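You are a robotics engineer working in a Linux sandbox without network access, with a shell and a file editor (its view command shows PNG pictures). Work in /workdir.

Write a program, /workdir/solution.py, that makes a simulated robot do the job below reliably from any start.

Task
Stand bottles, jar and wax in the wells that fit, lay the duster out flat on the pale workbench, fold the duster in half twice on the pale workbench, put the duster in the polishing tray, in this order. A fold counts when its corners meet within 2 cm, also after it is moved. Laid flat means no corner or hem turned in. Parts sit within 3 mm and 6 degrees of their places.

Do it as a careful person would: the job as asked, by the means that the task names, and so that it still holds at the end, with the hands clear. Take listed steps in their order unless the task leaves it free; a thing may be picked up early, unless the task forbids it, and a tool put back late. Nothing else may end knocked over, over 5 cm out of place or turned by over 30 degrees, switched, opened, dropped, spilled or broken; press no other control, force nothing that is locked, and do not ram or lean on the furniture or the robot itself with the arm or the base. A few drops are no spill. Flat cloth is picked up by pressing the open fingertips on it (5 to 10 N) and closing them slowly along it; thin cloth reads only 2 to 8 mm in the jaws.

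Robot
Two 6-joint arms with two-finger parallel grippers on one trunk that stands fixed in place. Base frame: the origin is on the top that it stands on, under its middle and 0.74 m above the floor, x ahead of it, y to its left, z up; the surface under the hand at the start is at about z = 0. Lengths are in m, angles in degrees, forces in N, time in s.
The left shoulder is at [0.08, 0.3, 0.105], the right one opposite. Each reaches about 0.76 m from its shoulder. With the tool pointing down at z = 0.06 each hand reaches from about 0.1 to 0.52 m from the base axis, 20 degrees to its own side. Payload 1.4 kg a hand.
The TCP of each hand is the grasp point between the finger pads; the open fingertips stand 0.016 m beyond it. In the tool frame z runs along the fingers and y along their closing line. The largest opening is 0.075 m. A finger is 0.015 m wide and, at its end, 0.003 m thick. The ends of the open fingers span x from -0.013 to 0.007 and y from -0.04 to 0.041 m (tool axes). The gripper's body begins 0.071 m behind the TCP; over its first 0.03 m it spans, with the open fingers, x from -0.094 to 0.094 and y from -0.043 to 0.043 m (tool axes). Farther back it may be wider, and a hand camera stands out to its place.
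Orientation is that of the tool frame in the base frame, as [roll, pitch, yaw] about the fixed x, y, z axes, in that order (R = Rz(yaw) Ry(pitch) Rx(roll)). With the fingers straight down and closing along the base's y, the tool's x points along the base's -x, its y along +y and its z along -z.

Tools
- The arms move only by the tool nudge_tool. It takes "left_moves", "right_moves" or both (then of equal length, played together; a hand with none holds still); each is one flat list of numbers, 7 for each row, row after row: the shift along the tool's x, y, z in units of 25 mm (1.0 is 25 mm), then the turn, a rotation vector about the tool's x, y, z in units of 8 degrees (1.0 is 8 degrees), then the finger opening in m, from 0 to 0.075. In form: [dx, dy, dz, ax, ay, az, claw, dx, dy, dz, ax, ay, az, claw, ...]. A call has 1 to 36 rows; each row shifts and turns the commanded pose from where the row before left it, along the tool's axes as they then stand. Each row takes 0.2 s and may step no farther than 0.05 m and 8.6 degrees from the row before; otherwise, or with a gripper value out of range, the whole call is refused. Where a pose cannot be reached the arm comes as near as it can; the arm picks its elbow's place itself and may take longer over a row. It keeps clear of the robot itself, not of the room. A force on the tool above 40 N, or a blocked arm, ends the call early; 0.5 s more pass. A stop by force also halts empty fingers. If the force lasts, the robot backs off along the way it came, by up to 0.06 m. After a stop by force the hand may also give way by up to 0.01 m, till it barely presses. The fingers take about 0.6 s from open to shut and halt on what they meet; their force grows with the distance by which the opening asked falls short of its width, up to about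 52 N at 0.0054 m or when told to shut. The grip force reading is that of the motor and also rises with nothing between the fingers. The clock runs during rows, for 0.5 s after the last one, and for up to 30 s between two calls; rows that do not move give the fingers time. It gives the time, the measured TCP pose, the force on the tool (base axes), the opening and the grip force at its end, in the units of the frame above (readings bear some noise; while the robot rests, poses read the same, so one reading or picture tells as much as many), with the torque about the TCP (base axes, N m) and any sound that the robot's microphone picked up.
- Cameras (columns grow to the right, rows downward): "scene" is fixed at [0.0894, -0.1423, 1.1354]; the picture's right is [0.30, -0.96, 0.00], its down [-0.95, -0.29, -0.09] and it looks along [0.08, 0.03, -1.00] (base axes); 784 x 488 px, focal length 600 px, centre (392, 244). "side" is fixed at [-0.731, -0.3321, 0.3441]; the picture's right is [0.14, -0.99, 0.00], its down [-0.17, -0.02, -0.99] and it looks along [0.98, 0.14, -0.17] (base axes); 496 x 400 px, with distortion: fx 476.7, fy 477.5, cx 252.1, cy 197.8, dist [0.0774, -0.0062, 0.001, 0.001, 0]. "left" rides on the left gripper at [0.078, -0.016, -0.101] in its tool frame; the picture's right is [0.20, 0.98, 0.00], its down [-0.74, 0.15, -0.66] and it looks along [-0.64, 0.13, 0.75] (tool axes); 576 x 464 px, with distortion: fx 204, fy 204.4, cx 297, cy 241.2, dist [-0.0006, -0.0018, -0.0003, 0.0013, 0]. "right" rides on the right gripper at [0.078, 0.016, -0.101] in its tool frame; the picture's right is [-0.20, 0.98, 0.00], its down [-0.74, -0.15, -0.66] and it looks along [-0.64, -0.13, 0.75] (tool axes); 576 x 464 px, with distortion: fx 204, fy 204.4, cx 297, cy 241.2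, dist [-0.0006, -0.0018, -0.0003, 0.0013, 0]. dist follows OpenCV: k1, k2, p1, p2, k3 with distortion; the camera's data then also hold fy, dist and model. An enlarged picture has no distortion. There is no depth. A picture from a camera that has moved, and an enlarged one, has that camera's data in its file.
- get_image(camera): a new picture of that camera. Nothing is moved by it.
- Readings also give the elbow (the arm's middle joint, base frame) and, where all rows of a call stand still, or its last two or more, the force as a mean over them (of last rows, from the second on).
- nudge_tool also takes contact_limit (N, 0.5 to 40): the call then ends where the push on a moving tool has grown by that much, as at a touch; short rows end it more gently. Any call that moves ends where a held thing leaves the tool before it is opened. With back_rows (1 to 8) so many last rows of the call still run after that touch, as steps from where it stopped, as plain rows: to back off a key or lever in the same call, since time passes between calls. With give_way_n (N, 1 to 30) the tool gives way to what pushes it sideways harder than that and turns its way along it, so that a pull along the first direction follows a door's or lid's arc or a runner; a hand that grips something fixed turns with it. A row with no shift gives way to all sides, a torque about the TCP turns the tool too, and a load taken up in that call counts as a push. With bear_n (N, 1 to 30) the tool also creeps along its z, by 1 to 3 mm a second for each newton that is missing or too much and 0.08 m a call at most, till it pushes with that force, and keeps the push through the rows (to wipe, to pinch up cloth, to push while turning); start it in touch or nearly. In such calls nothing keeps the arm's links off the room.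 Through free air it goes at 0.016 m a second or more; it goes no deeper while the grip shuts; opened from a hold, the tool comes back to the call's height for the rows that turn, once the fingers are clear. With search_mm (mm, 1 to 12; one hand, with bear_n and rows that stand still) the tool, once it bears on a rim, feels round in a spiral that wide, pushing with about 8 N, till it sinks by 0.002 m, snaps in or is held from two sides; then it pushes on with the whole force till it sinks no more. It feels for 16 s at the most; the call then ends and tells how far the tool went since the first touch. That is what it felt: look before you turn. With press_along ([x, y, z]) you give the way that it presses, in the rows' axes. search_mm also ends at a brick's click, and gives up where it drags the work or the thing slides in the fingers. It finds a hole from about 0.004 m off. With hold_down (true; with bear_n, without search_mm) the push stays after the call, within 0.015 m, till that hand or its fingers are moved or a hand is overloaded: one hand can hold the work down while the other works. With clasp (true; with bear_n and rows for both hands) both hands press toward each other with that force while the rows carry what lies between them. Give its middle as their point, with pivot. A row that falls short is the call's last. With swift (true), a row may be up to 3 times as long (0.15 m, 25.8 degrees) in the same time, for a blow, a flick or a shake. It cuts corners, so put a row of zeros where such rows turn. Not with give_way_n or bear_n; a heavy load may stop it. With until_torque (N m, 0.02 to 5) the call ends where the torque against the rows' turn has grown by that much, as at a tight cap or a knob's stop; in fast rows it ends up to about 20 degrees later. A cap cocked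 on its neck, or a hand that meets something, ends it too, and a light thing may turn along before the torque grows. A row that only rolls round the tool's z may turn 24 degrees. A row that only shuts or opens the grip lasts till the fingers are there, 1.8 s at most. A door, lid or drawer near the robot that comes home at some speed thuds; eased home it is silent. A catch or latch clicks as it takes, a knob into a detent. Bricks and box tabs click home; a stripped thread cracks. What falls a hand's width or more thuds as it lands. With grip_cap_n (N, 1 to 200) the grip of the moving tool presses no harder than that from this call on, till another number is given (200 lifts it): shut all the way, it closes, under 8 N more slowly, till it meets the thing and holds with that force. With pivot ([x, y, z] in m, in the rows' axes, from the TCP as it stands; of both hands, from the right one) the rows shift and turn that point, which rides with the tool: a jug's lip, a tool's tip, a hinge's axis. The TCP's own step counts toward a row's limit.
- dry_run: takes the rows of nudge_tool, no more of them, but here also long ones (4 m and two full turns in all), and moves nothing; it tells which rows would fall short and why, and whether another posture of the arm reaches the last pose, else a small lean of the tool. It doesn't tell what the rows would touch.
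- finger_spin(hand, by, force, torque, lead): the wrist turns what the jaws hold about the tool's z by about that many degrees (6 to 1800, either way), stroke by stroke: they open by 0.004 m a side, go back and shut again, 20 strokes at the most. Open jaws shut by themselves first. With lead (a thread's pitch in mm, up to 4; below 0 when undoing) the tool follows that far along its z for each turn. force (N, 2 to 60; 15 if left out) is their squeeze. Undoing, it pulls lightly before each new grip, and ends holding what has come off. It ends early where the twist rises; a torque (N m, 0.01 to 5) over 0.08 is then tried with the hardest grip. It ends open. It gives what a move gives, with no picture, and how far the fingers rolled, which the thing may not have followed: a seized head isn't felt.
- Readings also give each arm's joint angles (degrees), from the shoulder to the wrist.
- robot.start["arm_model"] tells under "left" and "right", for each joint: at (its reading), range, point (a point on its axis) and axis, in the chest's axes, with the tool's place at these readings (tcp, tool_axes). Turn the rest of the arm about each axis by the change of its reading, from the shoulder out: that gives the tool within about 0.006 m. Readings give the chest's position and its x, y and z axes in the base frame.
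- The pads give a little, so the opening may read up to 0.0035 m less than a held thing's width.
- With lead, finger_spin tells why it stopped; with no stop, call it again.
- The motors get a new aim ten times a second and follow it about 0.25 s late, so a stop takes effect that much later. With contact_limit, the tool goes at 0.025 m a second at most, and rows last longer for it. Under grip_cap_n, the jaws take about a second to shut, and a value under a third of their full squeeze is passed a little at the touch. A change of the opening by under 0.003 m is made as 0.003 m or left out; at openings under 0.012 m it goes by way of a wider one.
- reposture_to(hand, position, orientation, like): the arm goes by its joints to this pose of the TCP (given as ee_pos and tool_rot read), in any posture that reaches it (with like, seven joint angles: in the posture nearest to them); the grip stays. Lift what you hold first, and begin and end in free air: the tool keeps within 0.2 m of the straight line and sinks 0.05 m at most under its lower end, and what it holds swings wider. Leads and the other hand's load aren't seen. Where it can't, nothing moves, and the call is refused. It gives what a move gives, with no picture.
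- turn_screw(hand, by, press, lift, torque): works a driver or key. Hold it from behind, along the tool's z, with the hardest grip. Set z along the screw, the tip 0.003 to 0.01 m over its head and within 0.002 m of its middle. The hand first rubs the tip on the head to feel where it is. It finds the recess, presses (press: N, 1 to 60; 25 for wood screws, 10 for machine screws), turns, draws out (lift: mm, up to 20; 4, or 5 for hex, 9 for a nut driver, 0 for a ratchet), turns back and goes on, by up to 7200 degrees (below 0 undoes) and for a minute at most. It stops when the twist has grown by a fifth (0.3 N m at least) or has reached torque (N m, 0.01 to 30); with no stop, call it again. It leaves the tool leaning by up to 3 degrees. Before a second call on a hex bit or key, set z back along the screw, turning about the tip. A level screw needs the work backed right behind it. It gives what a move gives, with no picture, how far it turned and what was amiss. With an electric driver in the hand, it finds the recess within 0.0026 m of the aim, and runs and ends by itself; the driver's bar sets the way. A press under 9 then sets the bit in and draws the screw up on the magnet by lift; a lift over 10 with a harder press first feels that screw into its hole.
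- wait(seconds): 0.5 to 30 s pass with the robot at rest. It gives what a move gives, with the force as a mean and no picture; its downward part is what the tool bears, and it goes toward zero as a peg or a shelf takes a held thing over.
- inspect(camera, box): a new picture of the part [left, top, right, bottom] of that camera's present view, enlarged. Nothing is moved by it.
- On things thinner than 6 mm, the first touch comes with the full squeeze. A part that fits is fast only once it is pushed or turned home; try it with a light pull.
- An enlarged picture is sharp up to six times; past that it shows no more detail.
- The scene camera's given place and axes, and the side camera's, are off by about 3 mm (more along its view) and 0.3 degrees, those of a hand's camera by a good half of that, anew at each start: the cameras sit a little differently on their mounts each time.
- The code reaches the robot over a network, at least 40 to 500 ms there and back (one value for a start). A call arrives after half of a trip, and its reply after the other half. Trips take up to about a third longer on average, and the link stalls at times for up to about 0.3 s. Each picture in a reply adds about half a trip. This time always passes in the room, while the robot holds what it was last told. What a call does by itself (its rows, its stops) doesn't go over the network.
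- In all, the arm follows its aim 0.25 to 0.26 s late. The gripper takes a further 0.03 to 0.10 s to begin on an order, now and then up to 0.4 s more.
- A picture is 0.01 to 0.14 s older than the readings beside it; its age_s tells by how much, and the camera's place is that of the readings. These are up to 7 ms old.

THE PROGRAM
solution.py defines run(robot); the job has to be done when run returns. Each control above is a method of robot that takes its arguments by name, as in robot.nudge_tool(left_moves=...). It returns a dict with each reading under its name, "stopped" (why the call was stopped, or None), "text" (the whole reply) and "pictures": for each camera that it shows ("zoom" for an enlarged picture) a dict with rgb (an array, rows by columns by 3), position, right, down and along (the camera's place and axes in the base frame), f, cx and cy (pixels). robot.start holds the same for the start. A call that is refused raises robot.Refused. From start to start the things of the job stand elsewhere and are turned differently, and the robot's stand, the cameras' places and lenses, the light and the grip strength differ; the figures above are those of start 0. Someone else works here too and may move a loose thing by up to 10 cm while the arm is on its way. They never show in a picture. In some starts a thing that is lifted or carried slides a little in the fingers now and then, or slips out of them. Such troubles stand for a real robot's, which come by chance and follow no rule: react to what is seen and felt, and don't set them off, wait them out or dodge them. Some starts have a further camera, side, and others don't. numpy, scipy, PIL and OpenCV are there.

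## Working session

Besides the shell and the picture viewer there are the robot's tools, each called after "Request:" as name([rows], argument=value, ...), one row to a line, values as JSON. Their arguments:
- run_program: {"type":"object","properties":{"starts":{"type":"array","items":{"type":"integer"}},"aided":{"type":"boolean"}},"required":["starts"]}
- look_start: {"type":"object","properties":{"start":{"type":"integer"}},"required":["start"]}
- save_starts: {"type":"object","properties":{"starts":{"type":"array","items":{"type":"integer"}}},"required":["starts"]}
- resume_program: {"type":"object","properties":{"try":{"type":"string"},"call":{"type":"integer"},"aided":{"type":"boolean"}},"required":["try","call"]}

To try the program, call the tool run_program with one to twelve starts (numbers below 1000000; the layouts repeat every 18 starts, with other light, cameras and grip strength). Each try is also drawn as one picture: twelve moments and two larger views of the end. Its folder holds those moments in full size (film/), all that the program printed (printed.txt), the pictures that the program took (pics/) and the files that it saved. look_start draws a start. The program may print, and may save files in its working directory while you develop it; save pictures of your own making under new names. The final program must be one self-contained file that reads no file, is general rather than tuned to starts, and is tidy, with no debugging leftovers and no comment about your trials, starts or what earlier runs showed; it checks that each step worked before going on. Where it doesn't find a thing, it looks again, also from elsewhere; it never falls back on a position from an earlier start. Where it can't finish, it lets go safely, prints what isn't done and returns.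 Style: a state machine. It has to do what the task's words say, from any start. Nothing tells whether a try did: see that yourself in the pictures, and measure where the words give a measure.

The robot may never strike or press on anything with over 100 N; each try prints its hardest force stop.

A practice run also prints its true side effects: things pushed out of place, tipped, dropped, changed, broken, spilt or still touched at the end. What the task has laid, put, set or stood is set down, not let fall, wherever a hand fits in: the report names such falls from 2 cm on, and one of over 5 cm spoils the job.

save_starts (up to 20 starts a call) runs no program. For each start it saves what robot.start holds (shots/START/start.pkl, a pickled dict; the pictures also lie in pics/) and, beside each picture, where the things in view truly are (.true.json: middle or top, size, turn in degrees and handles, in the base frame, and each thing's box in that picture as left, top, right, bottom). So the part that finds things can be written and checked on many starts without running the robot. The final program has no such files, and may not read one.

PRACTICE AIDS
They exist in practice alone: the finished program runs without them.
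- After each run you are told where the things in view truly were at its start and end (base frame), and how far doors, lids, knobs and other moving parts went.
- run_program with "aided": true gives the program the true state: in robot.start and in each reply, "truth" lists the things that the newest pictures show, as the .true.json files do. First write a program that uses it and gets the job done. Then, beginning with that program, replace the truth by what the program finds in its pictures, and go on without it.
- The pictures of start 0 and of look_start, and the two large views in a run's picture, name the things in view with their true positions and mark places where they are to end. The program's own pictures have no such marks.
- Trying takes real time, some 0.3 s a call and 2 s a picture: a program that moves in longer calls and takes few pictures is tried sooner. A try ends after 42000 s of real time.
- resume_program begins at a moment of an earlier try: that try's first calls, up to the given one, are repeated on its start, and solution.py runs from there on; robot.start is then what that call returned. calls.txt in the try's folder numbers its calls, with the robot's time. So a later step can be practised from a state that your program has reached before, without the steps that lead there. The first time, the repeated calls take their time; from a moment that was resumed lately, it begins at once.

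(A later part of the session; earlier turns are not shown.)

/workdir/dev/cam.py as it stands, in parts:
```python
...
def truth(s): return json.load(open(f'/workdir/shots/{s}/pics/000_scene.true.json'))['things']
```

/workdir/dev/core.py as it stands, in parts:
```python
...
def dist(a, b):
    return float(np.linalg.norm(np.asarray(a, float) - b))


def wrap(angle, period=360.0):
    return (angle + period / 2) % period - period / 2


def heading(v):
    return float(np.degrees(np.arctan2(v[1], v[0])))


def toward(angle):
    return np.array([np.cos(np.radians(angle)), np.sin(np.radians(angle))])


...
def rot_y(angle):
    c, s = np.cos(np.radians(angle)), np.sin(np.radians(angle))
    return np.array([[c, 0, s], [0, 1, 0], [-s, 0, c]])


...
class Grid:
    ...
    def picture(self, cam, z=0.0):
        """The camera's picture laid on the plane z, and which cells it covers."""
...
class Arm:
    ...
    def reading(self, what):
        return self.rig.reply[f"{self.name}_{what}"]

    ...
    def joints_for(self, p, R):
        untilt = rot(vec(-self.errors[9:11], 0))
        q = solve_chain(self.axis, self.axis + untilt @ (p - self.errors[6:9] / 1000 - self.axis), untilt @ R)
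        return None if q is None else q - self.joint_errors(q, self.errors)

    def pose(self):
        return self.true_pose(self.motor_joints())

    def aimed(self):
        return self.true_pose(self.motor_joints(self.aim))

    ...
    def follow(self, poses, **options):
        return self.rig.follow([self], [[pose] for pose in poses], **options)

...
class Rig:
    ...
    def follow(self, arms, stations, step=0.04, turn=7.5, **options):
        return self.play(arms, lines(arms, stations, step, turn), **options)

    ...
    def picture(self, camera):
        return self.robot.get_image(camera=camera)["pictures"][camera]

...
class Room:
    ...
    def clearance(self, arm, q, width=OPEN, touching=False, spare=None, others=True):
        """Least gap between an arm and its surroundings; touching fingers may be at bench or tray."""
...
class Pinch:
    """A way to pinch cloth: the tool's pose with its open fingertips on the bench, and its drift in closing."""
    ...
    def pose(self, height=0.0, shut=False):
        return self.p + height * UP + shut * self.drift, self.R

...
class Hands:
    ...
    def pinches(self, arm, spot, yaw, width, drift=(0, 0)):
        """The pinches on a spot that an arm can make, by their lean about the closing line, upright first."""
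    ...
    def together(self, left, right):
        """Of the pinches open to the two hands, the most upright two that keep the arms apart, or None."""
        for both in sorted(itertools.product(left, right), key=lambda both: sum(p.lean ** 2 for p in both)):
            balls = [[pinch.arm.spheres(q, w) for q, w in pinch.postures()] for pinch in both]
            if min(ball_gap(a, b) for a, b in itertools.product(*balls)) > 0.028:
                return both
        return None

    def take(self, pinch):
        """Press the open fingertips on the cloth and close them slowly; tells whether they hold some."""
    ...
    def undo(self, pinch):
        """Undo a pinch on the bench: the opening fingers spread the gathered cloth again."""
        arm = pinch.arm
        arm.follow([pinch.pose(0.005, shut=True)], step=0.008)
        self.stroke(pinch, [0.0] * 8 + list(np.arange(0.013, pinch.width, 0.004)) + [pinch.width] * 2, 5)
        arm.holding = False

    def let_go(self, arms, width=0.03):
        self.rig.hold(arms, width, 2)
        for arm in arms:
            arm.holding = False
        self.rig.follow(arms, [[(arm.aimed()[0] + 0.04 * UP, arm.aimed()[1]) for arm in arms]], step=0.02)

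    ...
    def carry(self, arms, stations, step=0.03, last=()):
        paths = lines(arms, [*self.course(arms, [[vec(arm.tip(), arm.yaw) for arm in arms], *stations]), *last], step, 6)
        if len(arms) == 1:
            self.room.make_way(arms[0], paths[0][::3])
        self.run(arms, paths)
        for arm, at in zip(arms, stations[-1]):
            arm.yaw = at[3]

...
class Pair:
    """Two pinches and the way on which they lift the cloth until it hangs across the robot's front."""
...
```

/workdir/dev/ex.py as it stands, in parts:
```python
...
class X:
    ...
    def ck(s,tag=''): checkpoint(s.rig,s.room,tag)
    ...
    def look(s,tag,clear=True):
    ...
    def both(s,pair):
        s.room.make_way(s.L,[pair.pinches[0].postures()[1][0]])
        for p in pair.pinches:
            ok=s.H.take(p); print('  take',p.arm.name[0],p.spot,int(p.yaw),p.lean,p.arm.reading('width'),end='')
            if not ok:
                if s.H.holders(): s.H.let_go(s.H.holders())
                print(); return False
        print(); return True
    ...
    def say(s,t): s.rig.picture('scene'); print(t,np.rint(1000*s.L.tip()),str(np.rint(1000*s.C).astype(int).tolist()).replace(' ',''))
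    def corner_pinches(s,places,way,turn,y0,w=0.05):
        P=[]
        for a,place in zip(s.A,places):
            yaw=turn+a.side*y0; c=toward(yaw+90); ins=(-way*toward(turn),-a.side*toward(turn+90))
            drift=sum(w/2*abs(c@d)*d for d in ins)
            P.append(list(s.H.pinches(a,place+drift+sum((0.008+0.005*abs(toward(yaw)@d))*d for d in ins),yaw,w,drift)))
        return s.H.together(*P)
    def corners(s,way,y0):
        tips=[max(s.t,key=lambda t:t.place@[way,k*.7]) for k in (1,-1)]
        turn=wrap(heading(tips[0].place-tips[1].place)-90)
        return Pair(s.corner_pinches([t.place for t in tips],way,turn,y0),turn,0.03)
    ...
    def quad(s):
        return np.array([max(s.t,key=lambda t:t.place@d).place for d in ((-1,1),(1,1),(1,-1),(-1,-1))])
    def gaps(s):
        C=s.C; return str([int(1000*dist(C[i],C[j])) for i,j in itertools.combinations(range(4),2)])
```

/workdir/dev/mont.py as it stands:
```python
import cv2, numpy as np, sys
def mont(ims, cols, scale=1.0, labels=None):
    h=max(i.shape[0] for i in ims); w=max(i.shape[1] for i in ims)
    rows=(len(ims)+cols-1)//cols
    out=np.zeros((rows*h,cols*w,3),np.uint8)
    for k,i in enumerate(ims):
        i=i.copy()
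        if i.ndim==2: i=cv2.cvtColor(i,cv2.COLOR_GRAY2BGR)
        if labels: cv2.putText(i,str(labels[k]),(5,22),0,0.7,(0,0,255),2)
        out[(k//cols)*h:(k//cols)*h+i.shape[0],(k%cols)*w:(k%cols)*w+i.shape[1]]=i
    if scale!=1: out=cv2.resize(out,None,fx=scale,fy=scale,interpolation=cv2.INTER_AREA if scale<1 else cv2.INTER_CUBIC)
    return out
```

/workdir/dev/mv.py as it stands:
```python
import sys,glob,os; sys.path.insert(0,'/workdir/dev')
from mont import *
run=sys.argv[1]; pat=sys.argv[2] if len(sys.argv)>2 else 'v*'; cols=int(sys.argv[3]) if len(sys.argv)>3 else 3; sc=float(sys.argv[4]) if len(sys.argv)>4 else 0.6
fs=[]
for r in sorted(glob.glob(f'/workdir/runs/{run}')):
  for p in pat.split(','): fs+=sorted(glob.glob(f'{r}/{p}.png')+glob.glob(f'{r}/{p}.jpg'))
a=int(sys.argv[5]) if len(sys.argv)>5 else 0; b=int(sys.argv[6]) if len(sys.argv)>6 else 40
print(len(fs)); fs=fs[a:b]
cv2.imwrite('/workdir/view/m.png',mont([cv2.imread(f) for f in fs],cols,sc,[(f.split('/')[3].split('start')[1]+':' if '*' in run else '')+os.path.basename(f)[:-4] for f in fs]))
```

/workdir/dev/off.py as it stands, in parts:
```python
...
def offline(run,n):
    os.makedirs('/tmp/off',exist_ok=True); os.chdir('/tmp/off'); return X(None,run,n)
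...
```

Request:
resume_program(try="056_start9", call=788, aided=true)

```text
start 9: the program ran to its end; ended at 1467 s after 53 calls; force stops 0; side effects: none; picture: runs/059_start9/film.png
truly, at the start (base frame, m): polishing tray middle [0.243, -0.012, 0.014], turned 29.0 degrees; shellac bottle middle [0.284, 0.028, 0.054], turned 29.0 degrees; oil bottle middle [0.244, -0.119, 0.046], turned 29.0 degrees; pumice jar middle [0.323, -0.065, 0.034], turned 29.0 degrees; wax stick middle [0.201, -0.029, 0.044], turned 29.0 degrees; duster middle [0.294, 0.571, 0.017], its own corners [[0.241, 0.458, 0.001], [0.215, 0.587, 0.001], [0.411, 0.645, 0.001], [0.406, 0.59, 0.001]], 27% lying open; pale workbench top [0.16, 0.345, 0.0], turned -90.0 degrees; polishing tray top [0.26, -0.043, 0.006], turned 29.0 degrees
truly, at the end (base frame, m): polishing tray middle [0.274, -0.292, 0.014], turned 89.0 degrees; shellac bottle middle [0.259, -0.237, 0.054], turned 89.0 degrees; oil bottle middle [0.368, -0.343, 0.046], turned 89.0 degrees; pumice jar middle [0.359, -0.248, 0.034], turned 89.0 degrees; wax stick middle [0.268, -0.337, 0.044], turned 89.0 degrees; duster middle [0.317, 0.029, 0.002], its own corners [[0.203, -0.141, 0.001], [0.138, 0.201, 0.009], [0.492, 0.205, 0.004], [0.49, -0.143, 0.001]], 93% lying open; pale workbench top [0.16, 0.345, 0.0], turned -90.0 degrees; polishing tray top [0.31, -0.292, 0.006], turned 89.0 degrees
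789 0 [[128,-130,2],[134,177,7],[485,213,4],[482,-139,1]] 0.91 0.88 
  take l [0.172 0.164] -92 5 0.0019  take r [ 0.162 -0.114] 87 10 0.0019
hang [423. 164. 421.] [[411,-116,405],[414,168,402],[439,203,126],[419,-130,145]]
CK 808  t=1426
0.279 0.2716 [-0.2, 2.3] [0.0022, 0.0019] [288, 425, 261, 279, 397, 335]
0.287 0.2790 [-0.8, 2.7] [0.0022, 0.0019] [296, 430, 261, 278, 398, 336]
0.295 0.2880 [1.5, 2.4] [0.0022, 0.0019] [306, 436, 262, 280, 403, 337]
0.303 0.2972 [-2.5, 1.8] [0.0022, 0.0019] [314, 437, 262, 279, 406, 335]
0.311 0.3000 [-2.8, 4.1] [0.0022, 0.0019] [317, 438, 262, 280, 408, 335]
0.319 0.3022 [-2.5, 3.9] [0.0022, 0.0019] [318, 438, 262, 279, 408, 335]
0.327 0.3050 [-4.8, 3.4] [0.0022, 0.0019] [319, 440, 261, 280, 407, 335]
0.335 0.3068 [-5.5, 5.9] [0.0022, 0.0019] [321, 439, 262, 280, 409, 333]
0.343 0.3090 [-6.9, 7.3] [0.0022, 0.0019] [323, 442, 262, 280, 410, 336]
0.351 0.3101 [-7.2, 8.7] [0.0022, 0.0019] [323, 442, 263, 280, 410, 336]
taut [425. 182. 426.] [[414,-134,408],[418,186,406],[445,202,127],[413,-133,147]]
CK 830  t=1438
833 laid [[194,-143,0],[182,192,1],[497,206,4],[492,-142,1]] 0.88 0.76 
CK 833  t=1448
841 flat [[203,-141,1],[138,201,9],[492,205,4],[490,-143,1]] 0.93 0.91 
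CK 841  t=1467
```

```bash
cd /workdir && python3 dev/mv.py 059_start9 'o*' 4 0.9 1
```

```text
3
```

View /workdir/view/m.png

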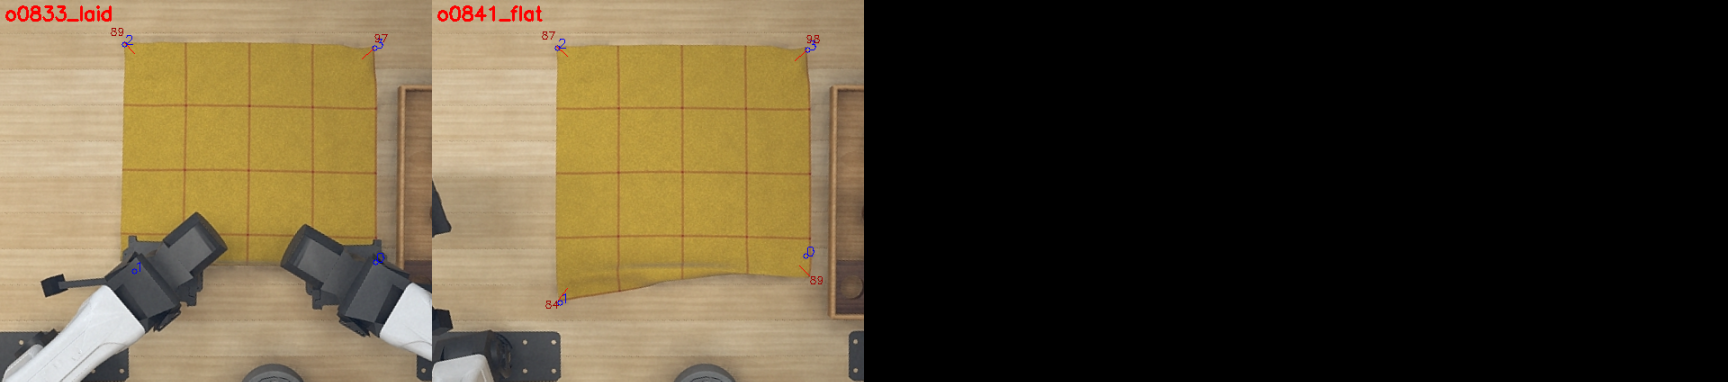

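```bash
cd /workdir
cat > solution.py <<'E'
import sys; sys.path.insert(0,'/workdir/dev')
from ex import *
def run(robot):
    x=X(robot,'059_start9',830); H=x.H; x.show=0; y0=-90; edge=0.55
    for k in range(3):
        sp=dist(x.L.tip(),x.R.tip())+0.006
        at=lambda a,z: bar(vec(a,0.03),z,sp,(-90,90))
        P=x.corner_pinches([vec(0.155,0.03+k*(sp/2+0.013)) for k in (1,-1)],-1,0,y0); xe=P[0].end[0]
        H.carry(x.A,[at(*q) for q in((edge+0.06,0.35),(edge+0.07,0.2),(edge-0.05,0.1),(edge-0.15,0.06),(xe-0.025,0.04))],0.03)
        x.rig.follow(x.A,[[p.pose(0.007,True) for p in P]],step=0.01)
        x.look('laid',False)
        for p in P: H.undo(p)
        x.say('open')
        x.rig.follow(x.A,[[(a.aimed()[0]+[-0.03,a.side*0.008,0],a.aimed()[1]) for a in x.A]],step=0.005,bear_n=5)
        print([np.rint(1000*a.tip()) for a in x.A])
        x.rig.follow(x.A,[[(a.aimed()[0]+0.04*UP,a.aimed()[1]) for a in x.A]],step=0.015)
        x.look('flat'); x.ck()
        if k==2: break
        pair=x.corners(-1,y0)
        if not x.both(pair): x.look('fail'); return
        H.carry(x.A,pair.lift); pair.span=0.35; H.carry(x.A,[pair.at(0.43,0.42)]); print(dist(x.L.tip(),x.R.tip())); x.say('taut'); x.ck()
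E
python3 dev/off.py | tail -1
```

```text
CK 902  t=1438
```

Request:
resume_program(try="059_start9", call=830, aided=true)

```text
start 9: the program ran to its end; ended at 1582 s after 70 calls; force stops 0; side effects: none; picture: runs/060_start9/film.png
truly, at the start (base frame, m): polishing tray middle [0.243, -0.012, 0.014], turned 29.0 degrees; shellac bottle middle [0.284, 0.028, 0.054], turned 29.0 degrees; oil bottle middle [0.244, -0.119, 0.046], turned 29.0 degrees; pumice jar middle [0.323, -0.065, 0.034], turned 29.0 degrees; wax stick middle [0.201, -0.029, 0.044], turned 29.0 degrees; duster middle [0.294, 0.571, 0.017], its own corners [[0.241, 0.458, 0.001], [0.215, 0.587, 0.001], [0.411, 0.645, 0.001], [0.406, 0.59, 0.001]], 27% lying open; pale workbench top [0.16, 0.345, 0.0], turned -90.0 degrees; polishing tray top [0.26, -0.043, 0.006], turned 29.0 degrees
truly, at the end (base frame, m): polishing tray middle [0.274, -0.292, 0.014], turned 89.0 degrees; shellac bottle middle [0.259, -0.237, 0.054], turned 89.0 degrees; oil bottle middle [0.368, -0.343, 0.046], turned 89.0 degrees; pumice jar middle [0.359, -0.248, 0.034], turned 89.0 degrees; wax stick middle [0.268, -0.337, 0.044], turned 89.0 degrees; duster middle [0.271, 0.058, 0.003], its own corners [[0.111, -0.131, 0.001], [0.163, 0.206, 0.011], [0.405, 0.26, 0.005], [0.46, -0.088, 0.001]], 85% lying open; pale workbench top [0.16, 0.345, 0.0], turned -90.0 degrees; polishing tray top [0.31, -0.292, 0.006], turned 89.0 degrees
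834 laid [[202,-142,1],[203,191,4],[486,207,4],[480,-145,1]] 0.81 0.67 
open [200. 181.   1.] [[158,-145,0],[161,193,6],[478,213,4],[480,-141,1]]
[array([172., 187.,   2.]), array([ 170., -129.,    0.])]
844 flat [[127,-147,4],[130,198,8],[467,218,4],[482,-135,1]] 0.96 0.94 
CK 844  t=1471
  take l [0.166 0.191] -90 0 0.0019  take r [ 0.165 -0.134] 89 0 0.0019
0.33210756599124663
taut [423. 197. 423.] [[432,-139,411],[411,202,402],[445,202,126],[413,-138,142]]
CK 863  t=1507
867 laid [[199,-148,1],[199,207,6],[487,205,4],[475,-148,1]] 0.81 0.67 
open [203. 195.   3.] [[158,-148,0],[161,207,4],[450,227,4],[470,-126,1]]
[array([174., 197.,   3.]), array([ 171., -138.,   -0.])]
877 flat [[123,-151,1],[129,201,12],[418,247,4],[465,-104,1]] 0.91 0.88 
CK 877  t=1540
  take l [0.17  0.191] -91 0 0.0026  take r [ 0.162 -0.139] 88 0 0.0301
900 fail [[111,-131,1],[163,206,11],[405,260,5],[460,-88,1]] 0.85 0.83
```

```bash
cd /workdir && python3 dev/mv.py 060_start9 'o*flat' 4 0.9
```

```text
2
```

```bash
cd /workdir && python3 dev/mv.py 060_start9 'o*' 5 0.8
```

```text
5
```

View /workdir/view/m.png

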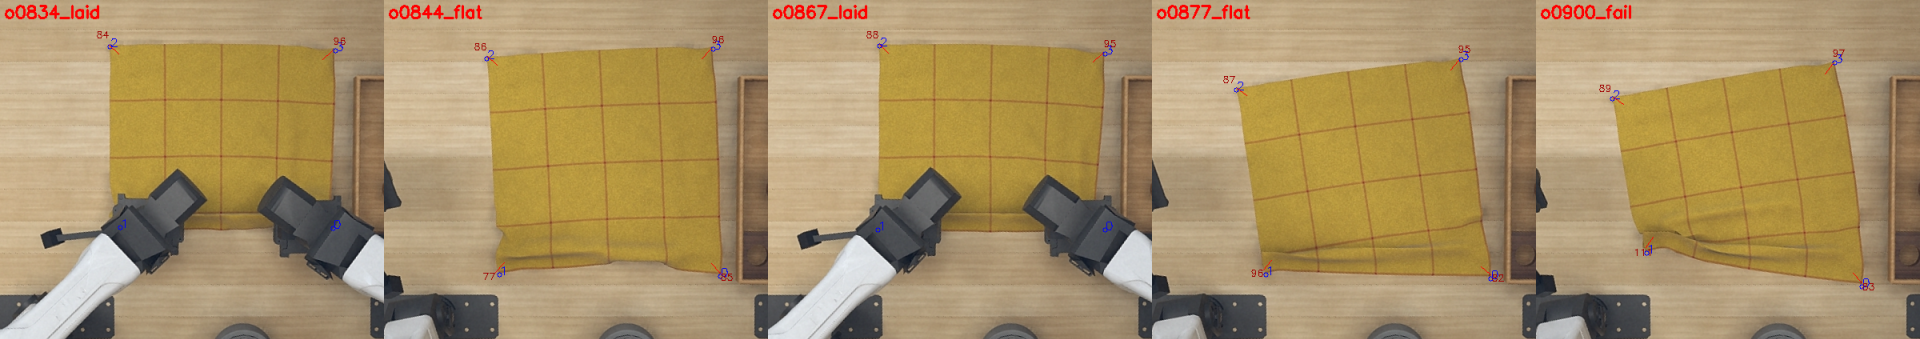

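```bash
cd /workdir && cat > solution.py <<'E'
import sys; sys.path.insert(0,'/workdir/dev')
from ex import *
def run(robot):
    x=X(robot,'060_start9',863); H=x.H; x.show=0; y0=-90; edge=0.55
    for k in range(3):
        sp=dist(x.L.tip(),x.R.tip())+0.006
        at=lambda a,z: bar(vec(a,0.03),z,sp,(-90,90))
        P=x.corner_pinches([vec(0.145,0.03+k*(sp/2+0.013)) for k in (1,-1)],-1,0,y0); xe=P[0].end[0]
        H.carry(x.A,[at(*q) for q in((edge+0.06,0.35),(edge+0.07,0.2),(edge-0.05,0.1),(edge-0.15,0.06),(xe+0.1,0.05))],0.03)
        def tilted(p,dx,z,t): R=rot_y(t)@p.R; return vec(p.end+[dx,0],z)-R@FINGERTIP,R
        x.rig.follow(x.A,[[tilted(p,*q) for p in P] for q in((0.035,0.04,40),(0.015,0.01,40),(0,0.007,0))],step=0.01,turn=5)
        x.look('laid',False)
        for p in P: H.undo(p)
        x.say('open')
        x.rig.follow(x.A,[[(a.aimed()[0]+[-0.015,a.side*0.008,0],a.aimed()[1]) for a in x.A]],step=0.005,bear_n=5)
        x.rig.follow(x.A,[[(a.aimed()[0]+0.04*UP,a.aimed()[1]) for a in x.A]],step=0.015)
        x.look('flat'); x.ck()
        if k==2: break
        pair=x.corners(-1,y0)
        if not x.both(pair): x.look('fail'); return
        H.carry(x.A,pair.lift); pair.span=0.35; H.carry(x.A,[pair.at(0.43,0.42)]); print(dist(x.L.tip(),x.R.tip())); x.say('taut'); x.ck()
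E
python3 dev/off.py | tail -1
```

```text
Traceback (most recent call last):
  File "/workdir/dev/off.py", line 31, in <module>
    g={}; exec(open('/workdir/solution.py').read(),g); g['run'](None)
                                                       ~~~~~~~~^^^^^^
  File "<string>", line 11, in run
  File "/workdir/dev/core.py", line 378, in follow
    return self.play(arms, lines(arms, stations, step, turn), **options)
           ~~~~~~~~~^^^^^^^^^^^^^^^^^^^^^^^^^^^^^^^^^^^^^^^^^^^^^^^^^^^^
  File "/workdir/dev/core.py", line 363, in play
    raise Setback("a pose on the way is out of reach")
core.Setback: a pose on the way is out of reach
```

Request:
resume_program(try="060_start9", call=863, aided=true)

```text
start 9: the program crashed; ended at 1515 s after 1 calls; force stops 0; side effects: pk cloth is still touched; picture: runs/061_start9/film.png
truly, at the start (base frame, m): polishing tray middle [0.243, -0.012, 0.014], turned 29.0 degrees; shellac bottle middle [0.284, 0.028, 0.054], turned 29.0 degrees; oil bottle middle [0.244, -0.119, 0.046], turned 29.0 degrees; pumice jar middle [0.323, -0.065, 0.034], turned 29.0 degrees; wax stick middle [0.201, -0.029, 0.044], turned 29.0 degrees; duster middle [0.294, 0.571, 0.017], its own corners [[0.241, 0.458, 0.001], [0.215, 0.587, 0.001], [0.411, 0.645, 0.001], [0.406, 0.59, 0.001]], 27% lying open; pale workbench top [0.16, 0.345, 0.0], turned -90.0 degrees; polishing tray top [0.26, -0.043, 0.006], turned 29.0 degrees
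truly, at the end (base frame, m): polishing tray middle [0.274, -0.292, 0.014], turned 89.0 degrees; shellac bottle middle [0.259, -0.237, 0.054], turned 89.0 degrees; oil bottle middle [0.368, -0.343, 0.046], turned 89.0 degrees; pumice jar middle [0.359, -0.248, 0.034], turned 89.0 degrees; wax stick middle [0.268, -0.337, 0.044], turned 89.0 degrees; duster middle [0.423, 0.031, 0.011], its own corners [[0.299, -0.148, 0.035], [0.292, 0.205, 0.039], [0.578, 0.209, -0.029], [0.561, -0.138, -0.033]], 80% lying open; pale workbench top [0.16, 0.345, 0.0], turned -90.0 degrees; polishing tray top [0.31, -0.292, 0.006], turned 89.0 degrees
Traceback (most recent call last):
  File "solution.py", line 11, in run
    x.rig.follow(x.A,[[tilted(p,*q) for p in P] for q in((0.035,0.04,40),(0.015,0.01,40),(0,0.007,0))],step=0.01,turn=5)
    ~~~~~~~~~~~~^^^^^^^^^^^^^^^^^^^^^^^^^^^^^^^^^^^^^^^^^^^^^^^^^^^^^^^^^^^^^^^^^^^^^^^^^^^^^^^^^^^^^^^^^^^^^^^^^^^^^^^^
  File "/workdir/dev/core.py", line 378, in follow
    return self.play(arms, lines(arms, stations, step, turn), **options)
           ~~~~~~~~~^^^^^^^^^^^^^^^^^^^^^^^^^^^^^^^^^^^^^^^^^^^^^^^^^^^^
  File "/workdir/dev/core.py", line 363, in play
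    raise Setback("a pose on the way is out of reach")
core.Setback: a pose on the way is out of reach
```

```bash
cd /workdir && python3 dev/mv.py 061_start9 'o*flat,o*fail' 4 0.9
```

```text
0Traceback (most recent call last):
  File "/workdir/dev/mv.py", line 9, in <module>
    cv2.imwrite('/workdir/view/m.png',mont([cv2.imread(f) for f in fs],cols,sc,[(f.split('/')[3].split('start')[1]+':' if '*' in run else '')+os.path.basename(f)[:-4] for f in fs]))
                                      ~~~~^^^^^^^^^^^^^^^^^^^^^^^^^^^^^^^^^^^^^^^^^^^^^^^^^^^^^^^^^^^^^^^^^^^^^^^^^^^^^^^^^^^^^^^^^^^^^^^^^^^^^^^^^^^^^^^^^^^^^^^^^^^^^^^^^^^^^^^^^^
  File "/workdir/dev/mont.py", line 3, in mont
    h=max(i.shape[0] for i in ims); w=max(i.shape[1] for i in ims)
ValueError: max() iterable argument is empty
```

```bash
cd /workdir && cat > /tmp/t.py <<'E'
import sys; sys.path.insert(0,'/workdir/dev')
from off import *
x=offline('060_start9',863)
for X0 in (0.16,0.2,0.25):
  for t in (20,30,40):
    out=[]
    for lean in (-30,-20,-10,0,10,20):
        P=[Pinch(a,vec(X0,0.03+a.side*0.166),-a.side*90,lean,0.05) for a in x.A]
        q=[p.arm.joints_for(vec(p.spot,0.01)-rot_y(t)@p.R@FINGERTIP,rot_y(t)@p.R) for p in P]
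        if min(map(slack,q))<0: out.append('      -      '); continue
        out.append('g%3d c%3d s%2d'%(1000*x.H.gap(q,0.0),1000*min(x.room.clearance(a,k,0.0,True,others=False) for a,k in zip(x.A,q)),min(map(slack,q))))
    print(X0,t,' | '.join(out))
E
python3 /tmp/t.py
```

```text
0.16 20 g-93 c  9 s 1 | g-64 c 23 s 7 | g -6 c 31 s13 | g 59 c 32 s19 | g132 c 25 s21 | g204 c 18 s23
0.16 30       -       | g-53 c 19 s 2 | g  4 c 26 s 8 | g 71 c 24 s13 | g143 c 21 s16 | g204 c 14 s17
0.16 40       -       |       -       | g 15 c 13 s 1 | g 83 c  3 s 6 | g155 c 10 s10 | g204 c  3 s11
0.2 20       -       | g-56 c 23 s 5 | g  2 c 29 s11 | g 70 c 14 s17 | g143 c  7 s20 | g204 c  2 s22
0.2 30       -       |       -       | g 13 c 17 s 4 | g 80 c  1 s 9 | g153 c -9 s13 | g204 c-10 s15
0.2 40       -       |       -       |       -       | g 91 c -8 s 2 | g163 c-20 s 6 | g204 c-13 s 8
0.25 20       -       | g-48 c 23 s 1 | g 12 c 24 s 7 | g 80 c  8 s13 | g154 c -7 s18 | g204 c-14 s20
0.25 30       -       |       -       |       -       | g 89 c  7 s 4 | g162 c -9 s 9 | g204 c-10 s11
0.25 40       -       |       -       |       -       |       -       |       -       | g204 c -1 s 3
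```

```bash
cd /workdir && sed -i 's/(0.035,0.04,40),(0.015,0.01,40)/(0.022,0.035,28),(0.012,0.01,28)/; s/(xe+0.1,0.05)/(xe+0.07,0.045)/' solution.py && python3 dev/off.py | tail -1
```

```text
CK 933  t=1507
```

Request:
resume_program(try="060_start9", call=863, aided=true)

```text
start 9: the program ran to its end; ended at 1680 s after 80 calls; force stops 0; side effects: none; picture: runs/062_start9/film.png
truly, at the start (base frame, m): polishing tray middle [0.243, -0.012, 0.014], turned 29.0 degrees; shellac bottle middle [0.284, 0.028, 0.054], turned 29.0 degrees; oil bottle middle [0.244, -0.119, 0.046], turned 29.0 degrees; pumice jar middle [0.323, -0.065, 0.034], turned 29.0 degrees; wax stick middle [0.201, -0.029, 0.044], turned 29.0 degrees; duster middle [0.294, 0.571, 0.017], its own corners [[0.241, 0.458, 0.001], [0.215, 0.587, 0.001], [0.411, 0.645, 0.001], [0.406, 0.59, 0.001]], 27% lying open; pale workbench top [0.16, 0.345, 0.0], turned -90.0 degrees; polishing tray top [0.26, -0.043, 0.006], turned 29.0 degrees
truly, at the end (base frame, m): polishing tray middle [0.274, -0.292, 0.014], turned 89.0 degrees; shellac bottle middle [0.259, -0.237, 0.054], turned 89.0 degrees; oil bottle middle [0.368, -0.343, 0.046], turned 89.0 degrees; pumice jar middle [0.359, -0.248, 0.034], turned 89.0 degrees; wax stick middle [0.268, -0.337, 0.044], turned 89.0 degrees; duster middle [0.312, 0.03, 0.001], its own corners [[0.129, -0.147, 0.001], [0.137, 0.208, 0.01], [0.491, 0.204, 0.005], [0.487, -0.146, 0.001]], 100% lying open; pale workbench top [0.16, 0.345, 0.0], turned -90.0 degrees; polishing tray top [0.31, -0.292, 0.006], turned 89.0 degrees
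867 laid [[189,-148,1],[187,207,4],[509,208,5],[507,-144,1]] 0.94 0.76 
open [191. 195.   2.] [[147,-148,0],[149,207,3],[504,208,5],[504,-143,1]]
877 flat [[133,-152,2],[138,203,8],[491,203,5],[490,-147,1]] 0.98 0.98 
CK 877  t=1542
  take l [0.175 0.193] -90 0 0.0019  take r [ 0.173 -0.137] 89 0 0.0016
0.3345833202587225
taut [425. 198. 422.] [[435,-137,415],[417,203,399],[452,203,126],[417,-137,142]]
CK 897  t=1578
900 laid [[187,-145,1],[188,209,4],[510,206,5],[506,-146,1]] 0.94 0.78 
open [192. 196.   2.] [[145,-147,0],[151,209,7],[506,206,5],[503,-145,1]]
910 flat [[131,-147,1],[139,208,10],[493,204,5],[489,-146,1]] 1.0 0.98 
CK 910  t=1611
  take l [0.174 0.197] -90 0 0.0019  take r [ 0.17  -0.133] 89 0 0.0019
0.33351040525397635
taut [426. 198. 420.] [[433,-135,413],[422,202,398],[452,201,125],[411,-138,143]]
CK 930  t=1647
933 laid [[188,-144,1],[186,208,3],[509,205,4],[503,-148,1]] 0.92 0.77 
open [190. 196.   1.] [[145,-147,0],[147,209,1],[505,207,5],[501,-146,1]]
943 flat [[129,-147,1],[137,208,10],[491,204,5],[487,-146,1]] 1.0 0.99 
CK 943  t=1680
```

```bash
cd /workdir && python3 dev/mv.py 062_start9 'o*flat,o*fail' 4 0.9
```

```text
3
```

View /workdir/view/m.png

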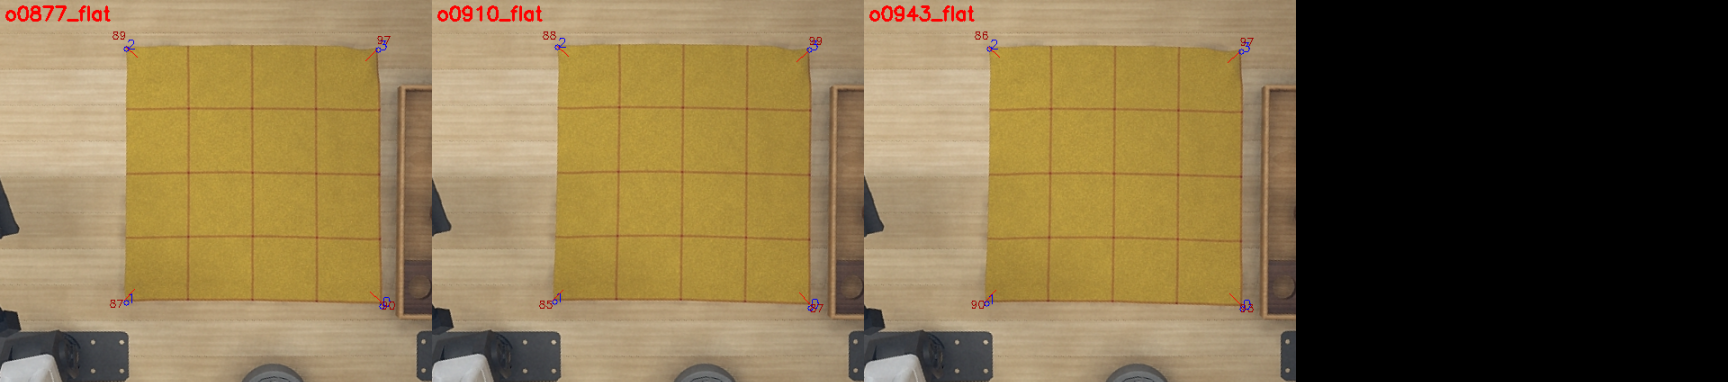

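```bash
cd /workdir
cat > solution.py <<'E'
import sys; sys.path.insert(0,'/workdir/dev')
from ex import *
def run(robot):
    x=X(robot,'062_start9',943); H=x.H; x.show=0; x.look('0')
    q=x.quad(); m=[(q[0]+q[1])/2,(q[2]+q[3])/2]; turn=wrap(heading(m[0]-m[1])-90)
    P=H.together(*[list(H.pinches(a,p-a.side*0.015*toward(turn+90),turn-a.side*90,0.05)) for a,p in zip(x.A,m)])
    pair=Pair(P,turn,0.03)
    if not x.both(pair): x.look('fail'); return
    mid=(P[0].spot+P[1].spot)/2; span=pair.span+0.008
    at=lambda a,z: bar(vec(a,0.03),z,span,(-90,90))
    H.carry(x.A,[bar(mid,0.19,span,(-90,90),turn)],0.02); x.say('hang'); x.ck()
    H.carry(x.A,[at(*s) for s in((0.59,0.19),(0.60,0.1),(0.5,0.05),(0.33,0.03),(0.25,0.008))],0.03)
    H.let_go(x.A,0.02); x.look('fold1'); print(x.gaps(),x.rec.truth['duster']['top_z']); x.ck()
    q=x.quad(); c=q.mean(0); turn=wrap(heading(q[0]+q[1]-q[2]-q[3])-90); a=x.far
    p=next(H.pinches(a,c,turn,0.06)); print(H.take(p),a.reading('width')); x.ck()
    H.carry([a],[[vec(c,0.19,turn)]],0.02); x.say('hang'); x.rig.picture(a.name); x.ck()
    H.carry([a],[[vec(c[0],y,z,0)] for y,z in((0.16,0.175),(0.06,0.135),(-0.01,0.08),(-0.07,0.025),(-0.11,0.008))],0.03)
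    H.let_go([a],0.025); x.look('fold2'); print(x.gaps(),x.rec.truth['duster']['top_z']); x.ck()
E
python3 dev/off.py | tail -1
```

```text
CK 978  t=1680
```

```bash
cd /workdir; ls; ls runs | tail -5; wc -l parts/*.py dev/*.py; cat solution.py
```

```text
dev
parts
pics
runs
shots
solution.py
start0
view
058_start9
059_start9
060_start9
061_start9
062_start9
   150 parts/10_base.py
   257 parts/20_arm.py
   261 parts/30_tray.py
   189 parts/40_room.py
   107 parts/50_slide.py
    91 parts/60_cloth.py
   181 parts/70_hands.py
    16 dev/arm1.py
    48 dev/arm2.py
    27 dev/ba.py
     4 dev/build.py
    20 dev/cal1.py
    17 dev/cam.py
  1236 dev/core.py
    77 dev/ex.py
    49 dev/exp.py
    34 dev/h.py
    57 dev/kin.py
    83 dev/lib.py
    12 dev/mont.py
     9 dev/mv.py
    31 dev/off.py
    12 dev/t1.py
     8 dev/t2.py
    11 dev/t3.py
     6 dev/t4.py
    25 dev/t5.py
    10 dev/t6.py
     9 dev/t7.py
    16 dev/t8.py
   104 dev/tray.py
  3157 total
import sys; sys.path.insert(0,'/workdir/dev')
from ex import *
def run(robot):
    x=X(robot,'062_start9',943); H=x.H; x.show=0; x.look('0')
    q=x.quad(); m=[(q[0]+q[1])/2,(q[2]+q[3])/2]; turn=wrap(heading(m[0]-m[1])-90)
    P=H.together(*[list(H.pinches(a,p-a.side*0.015*toward(turn+90),turn-a.side*90,0.05)) for a,p in zip(x.A,m)])
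    pair=Pair(P,turn,0.03)
    if not x.both(pair): x.look('fail'); return
    mid=(P[0].spot+P[1].spot)/2; span=pair.span+0.008
    at=lambda a,z: bar(vec(a,0.03),z,span,(-90,90))
    H.carry(x.A,[bar(mid,0.19,span,(-90,90),turn)],0.02); x.say('hang'); x.ck()
    H.carry(x.A,[at(*s) for s in((0.59,0.19),(0.60,0.1),(0.5,0.05),(0.33,0.03),(0.25,0.008))],0.03)
    H.let_go(x.A,0.02); x.look('fold1'); print(x.gaps(),x.rec.truth['duster']['top_z']); x.ck()
    q=x.quad(); c=q.mean(0); turn=wrap(heading(q[0]+q[1]-q[2]-q[3])-90); a=x.far
    p=next(H.pinches(a,c,turn,0.06)); print(H.take(p),a.reading('width')); x.ck()
    H.carry([a],[[vec(c,0.19,turn)]],0.02); x.say('hang'); x.rig.picture(a.name); x.ck()
    H.carry([a],[[vec(c[0],y,z,0)] for y,z in((0.16,0.175),(0.06,0.135),(-0.01,0.08),(-0.07,0.025),(-0.11,0.008))],0.03)
    H.let_go([a],0.025); x.look('fold2'); print(x.gaps(),x.rec.truth['duster']['top_z']); x.ck()
```

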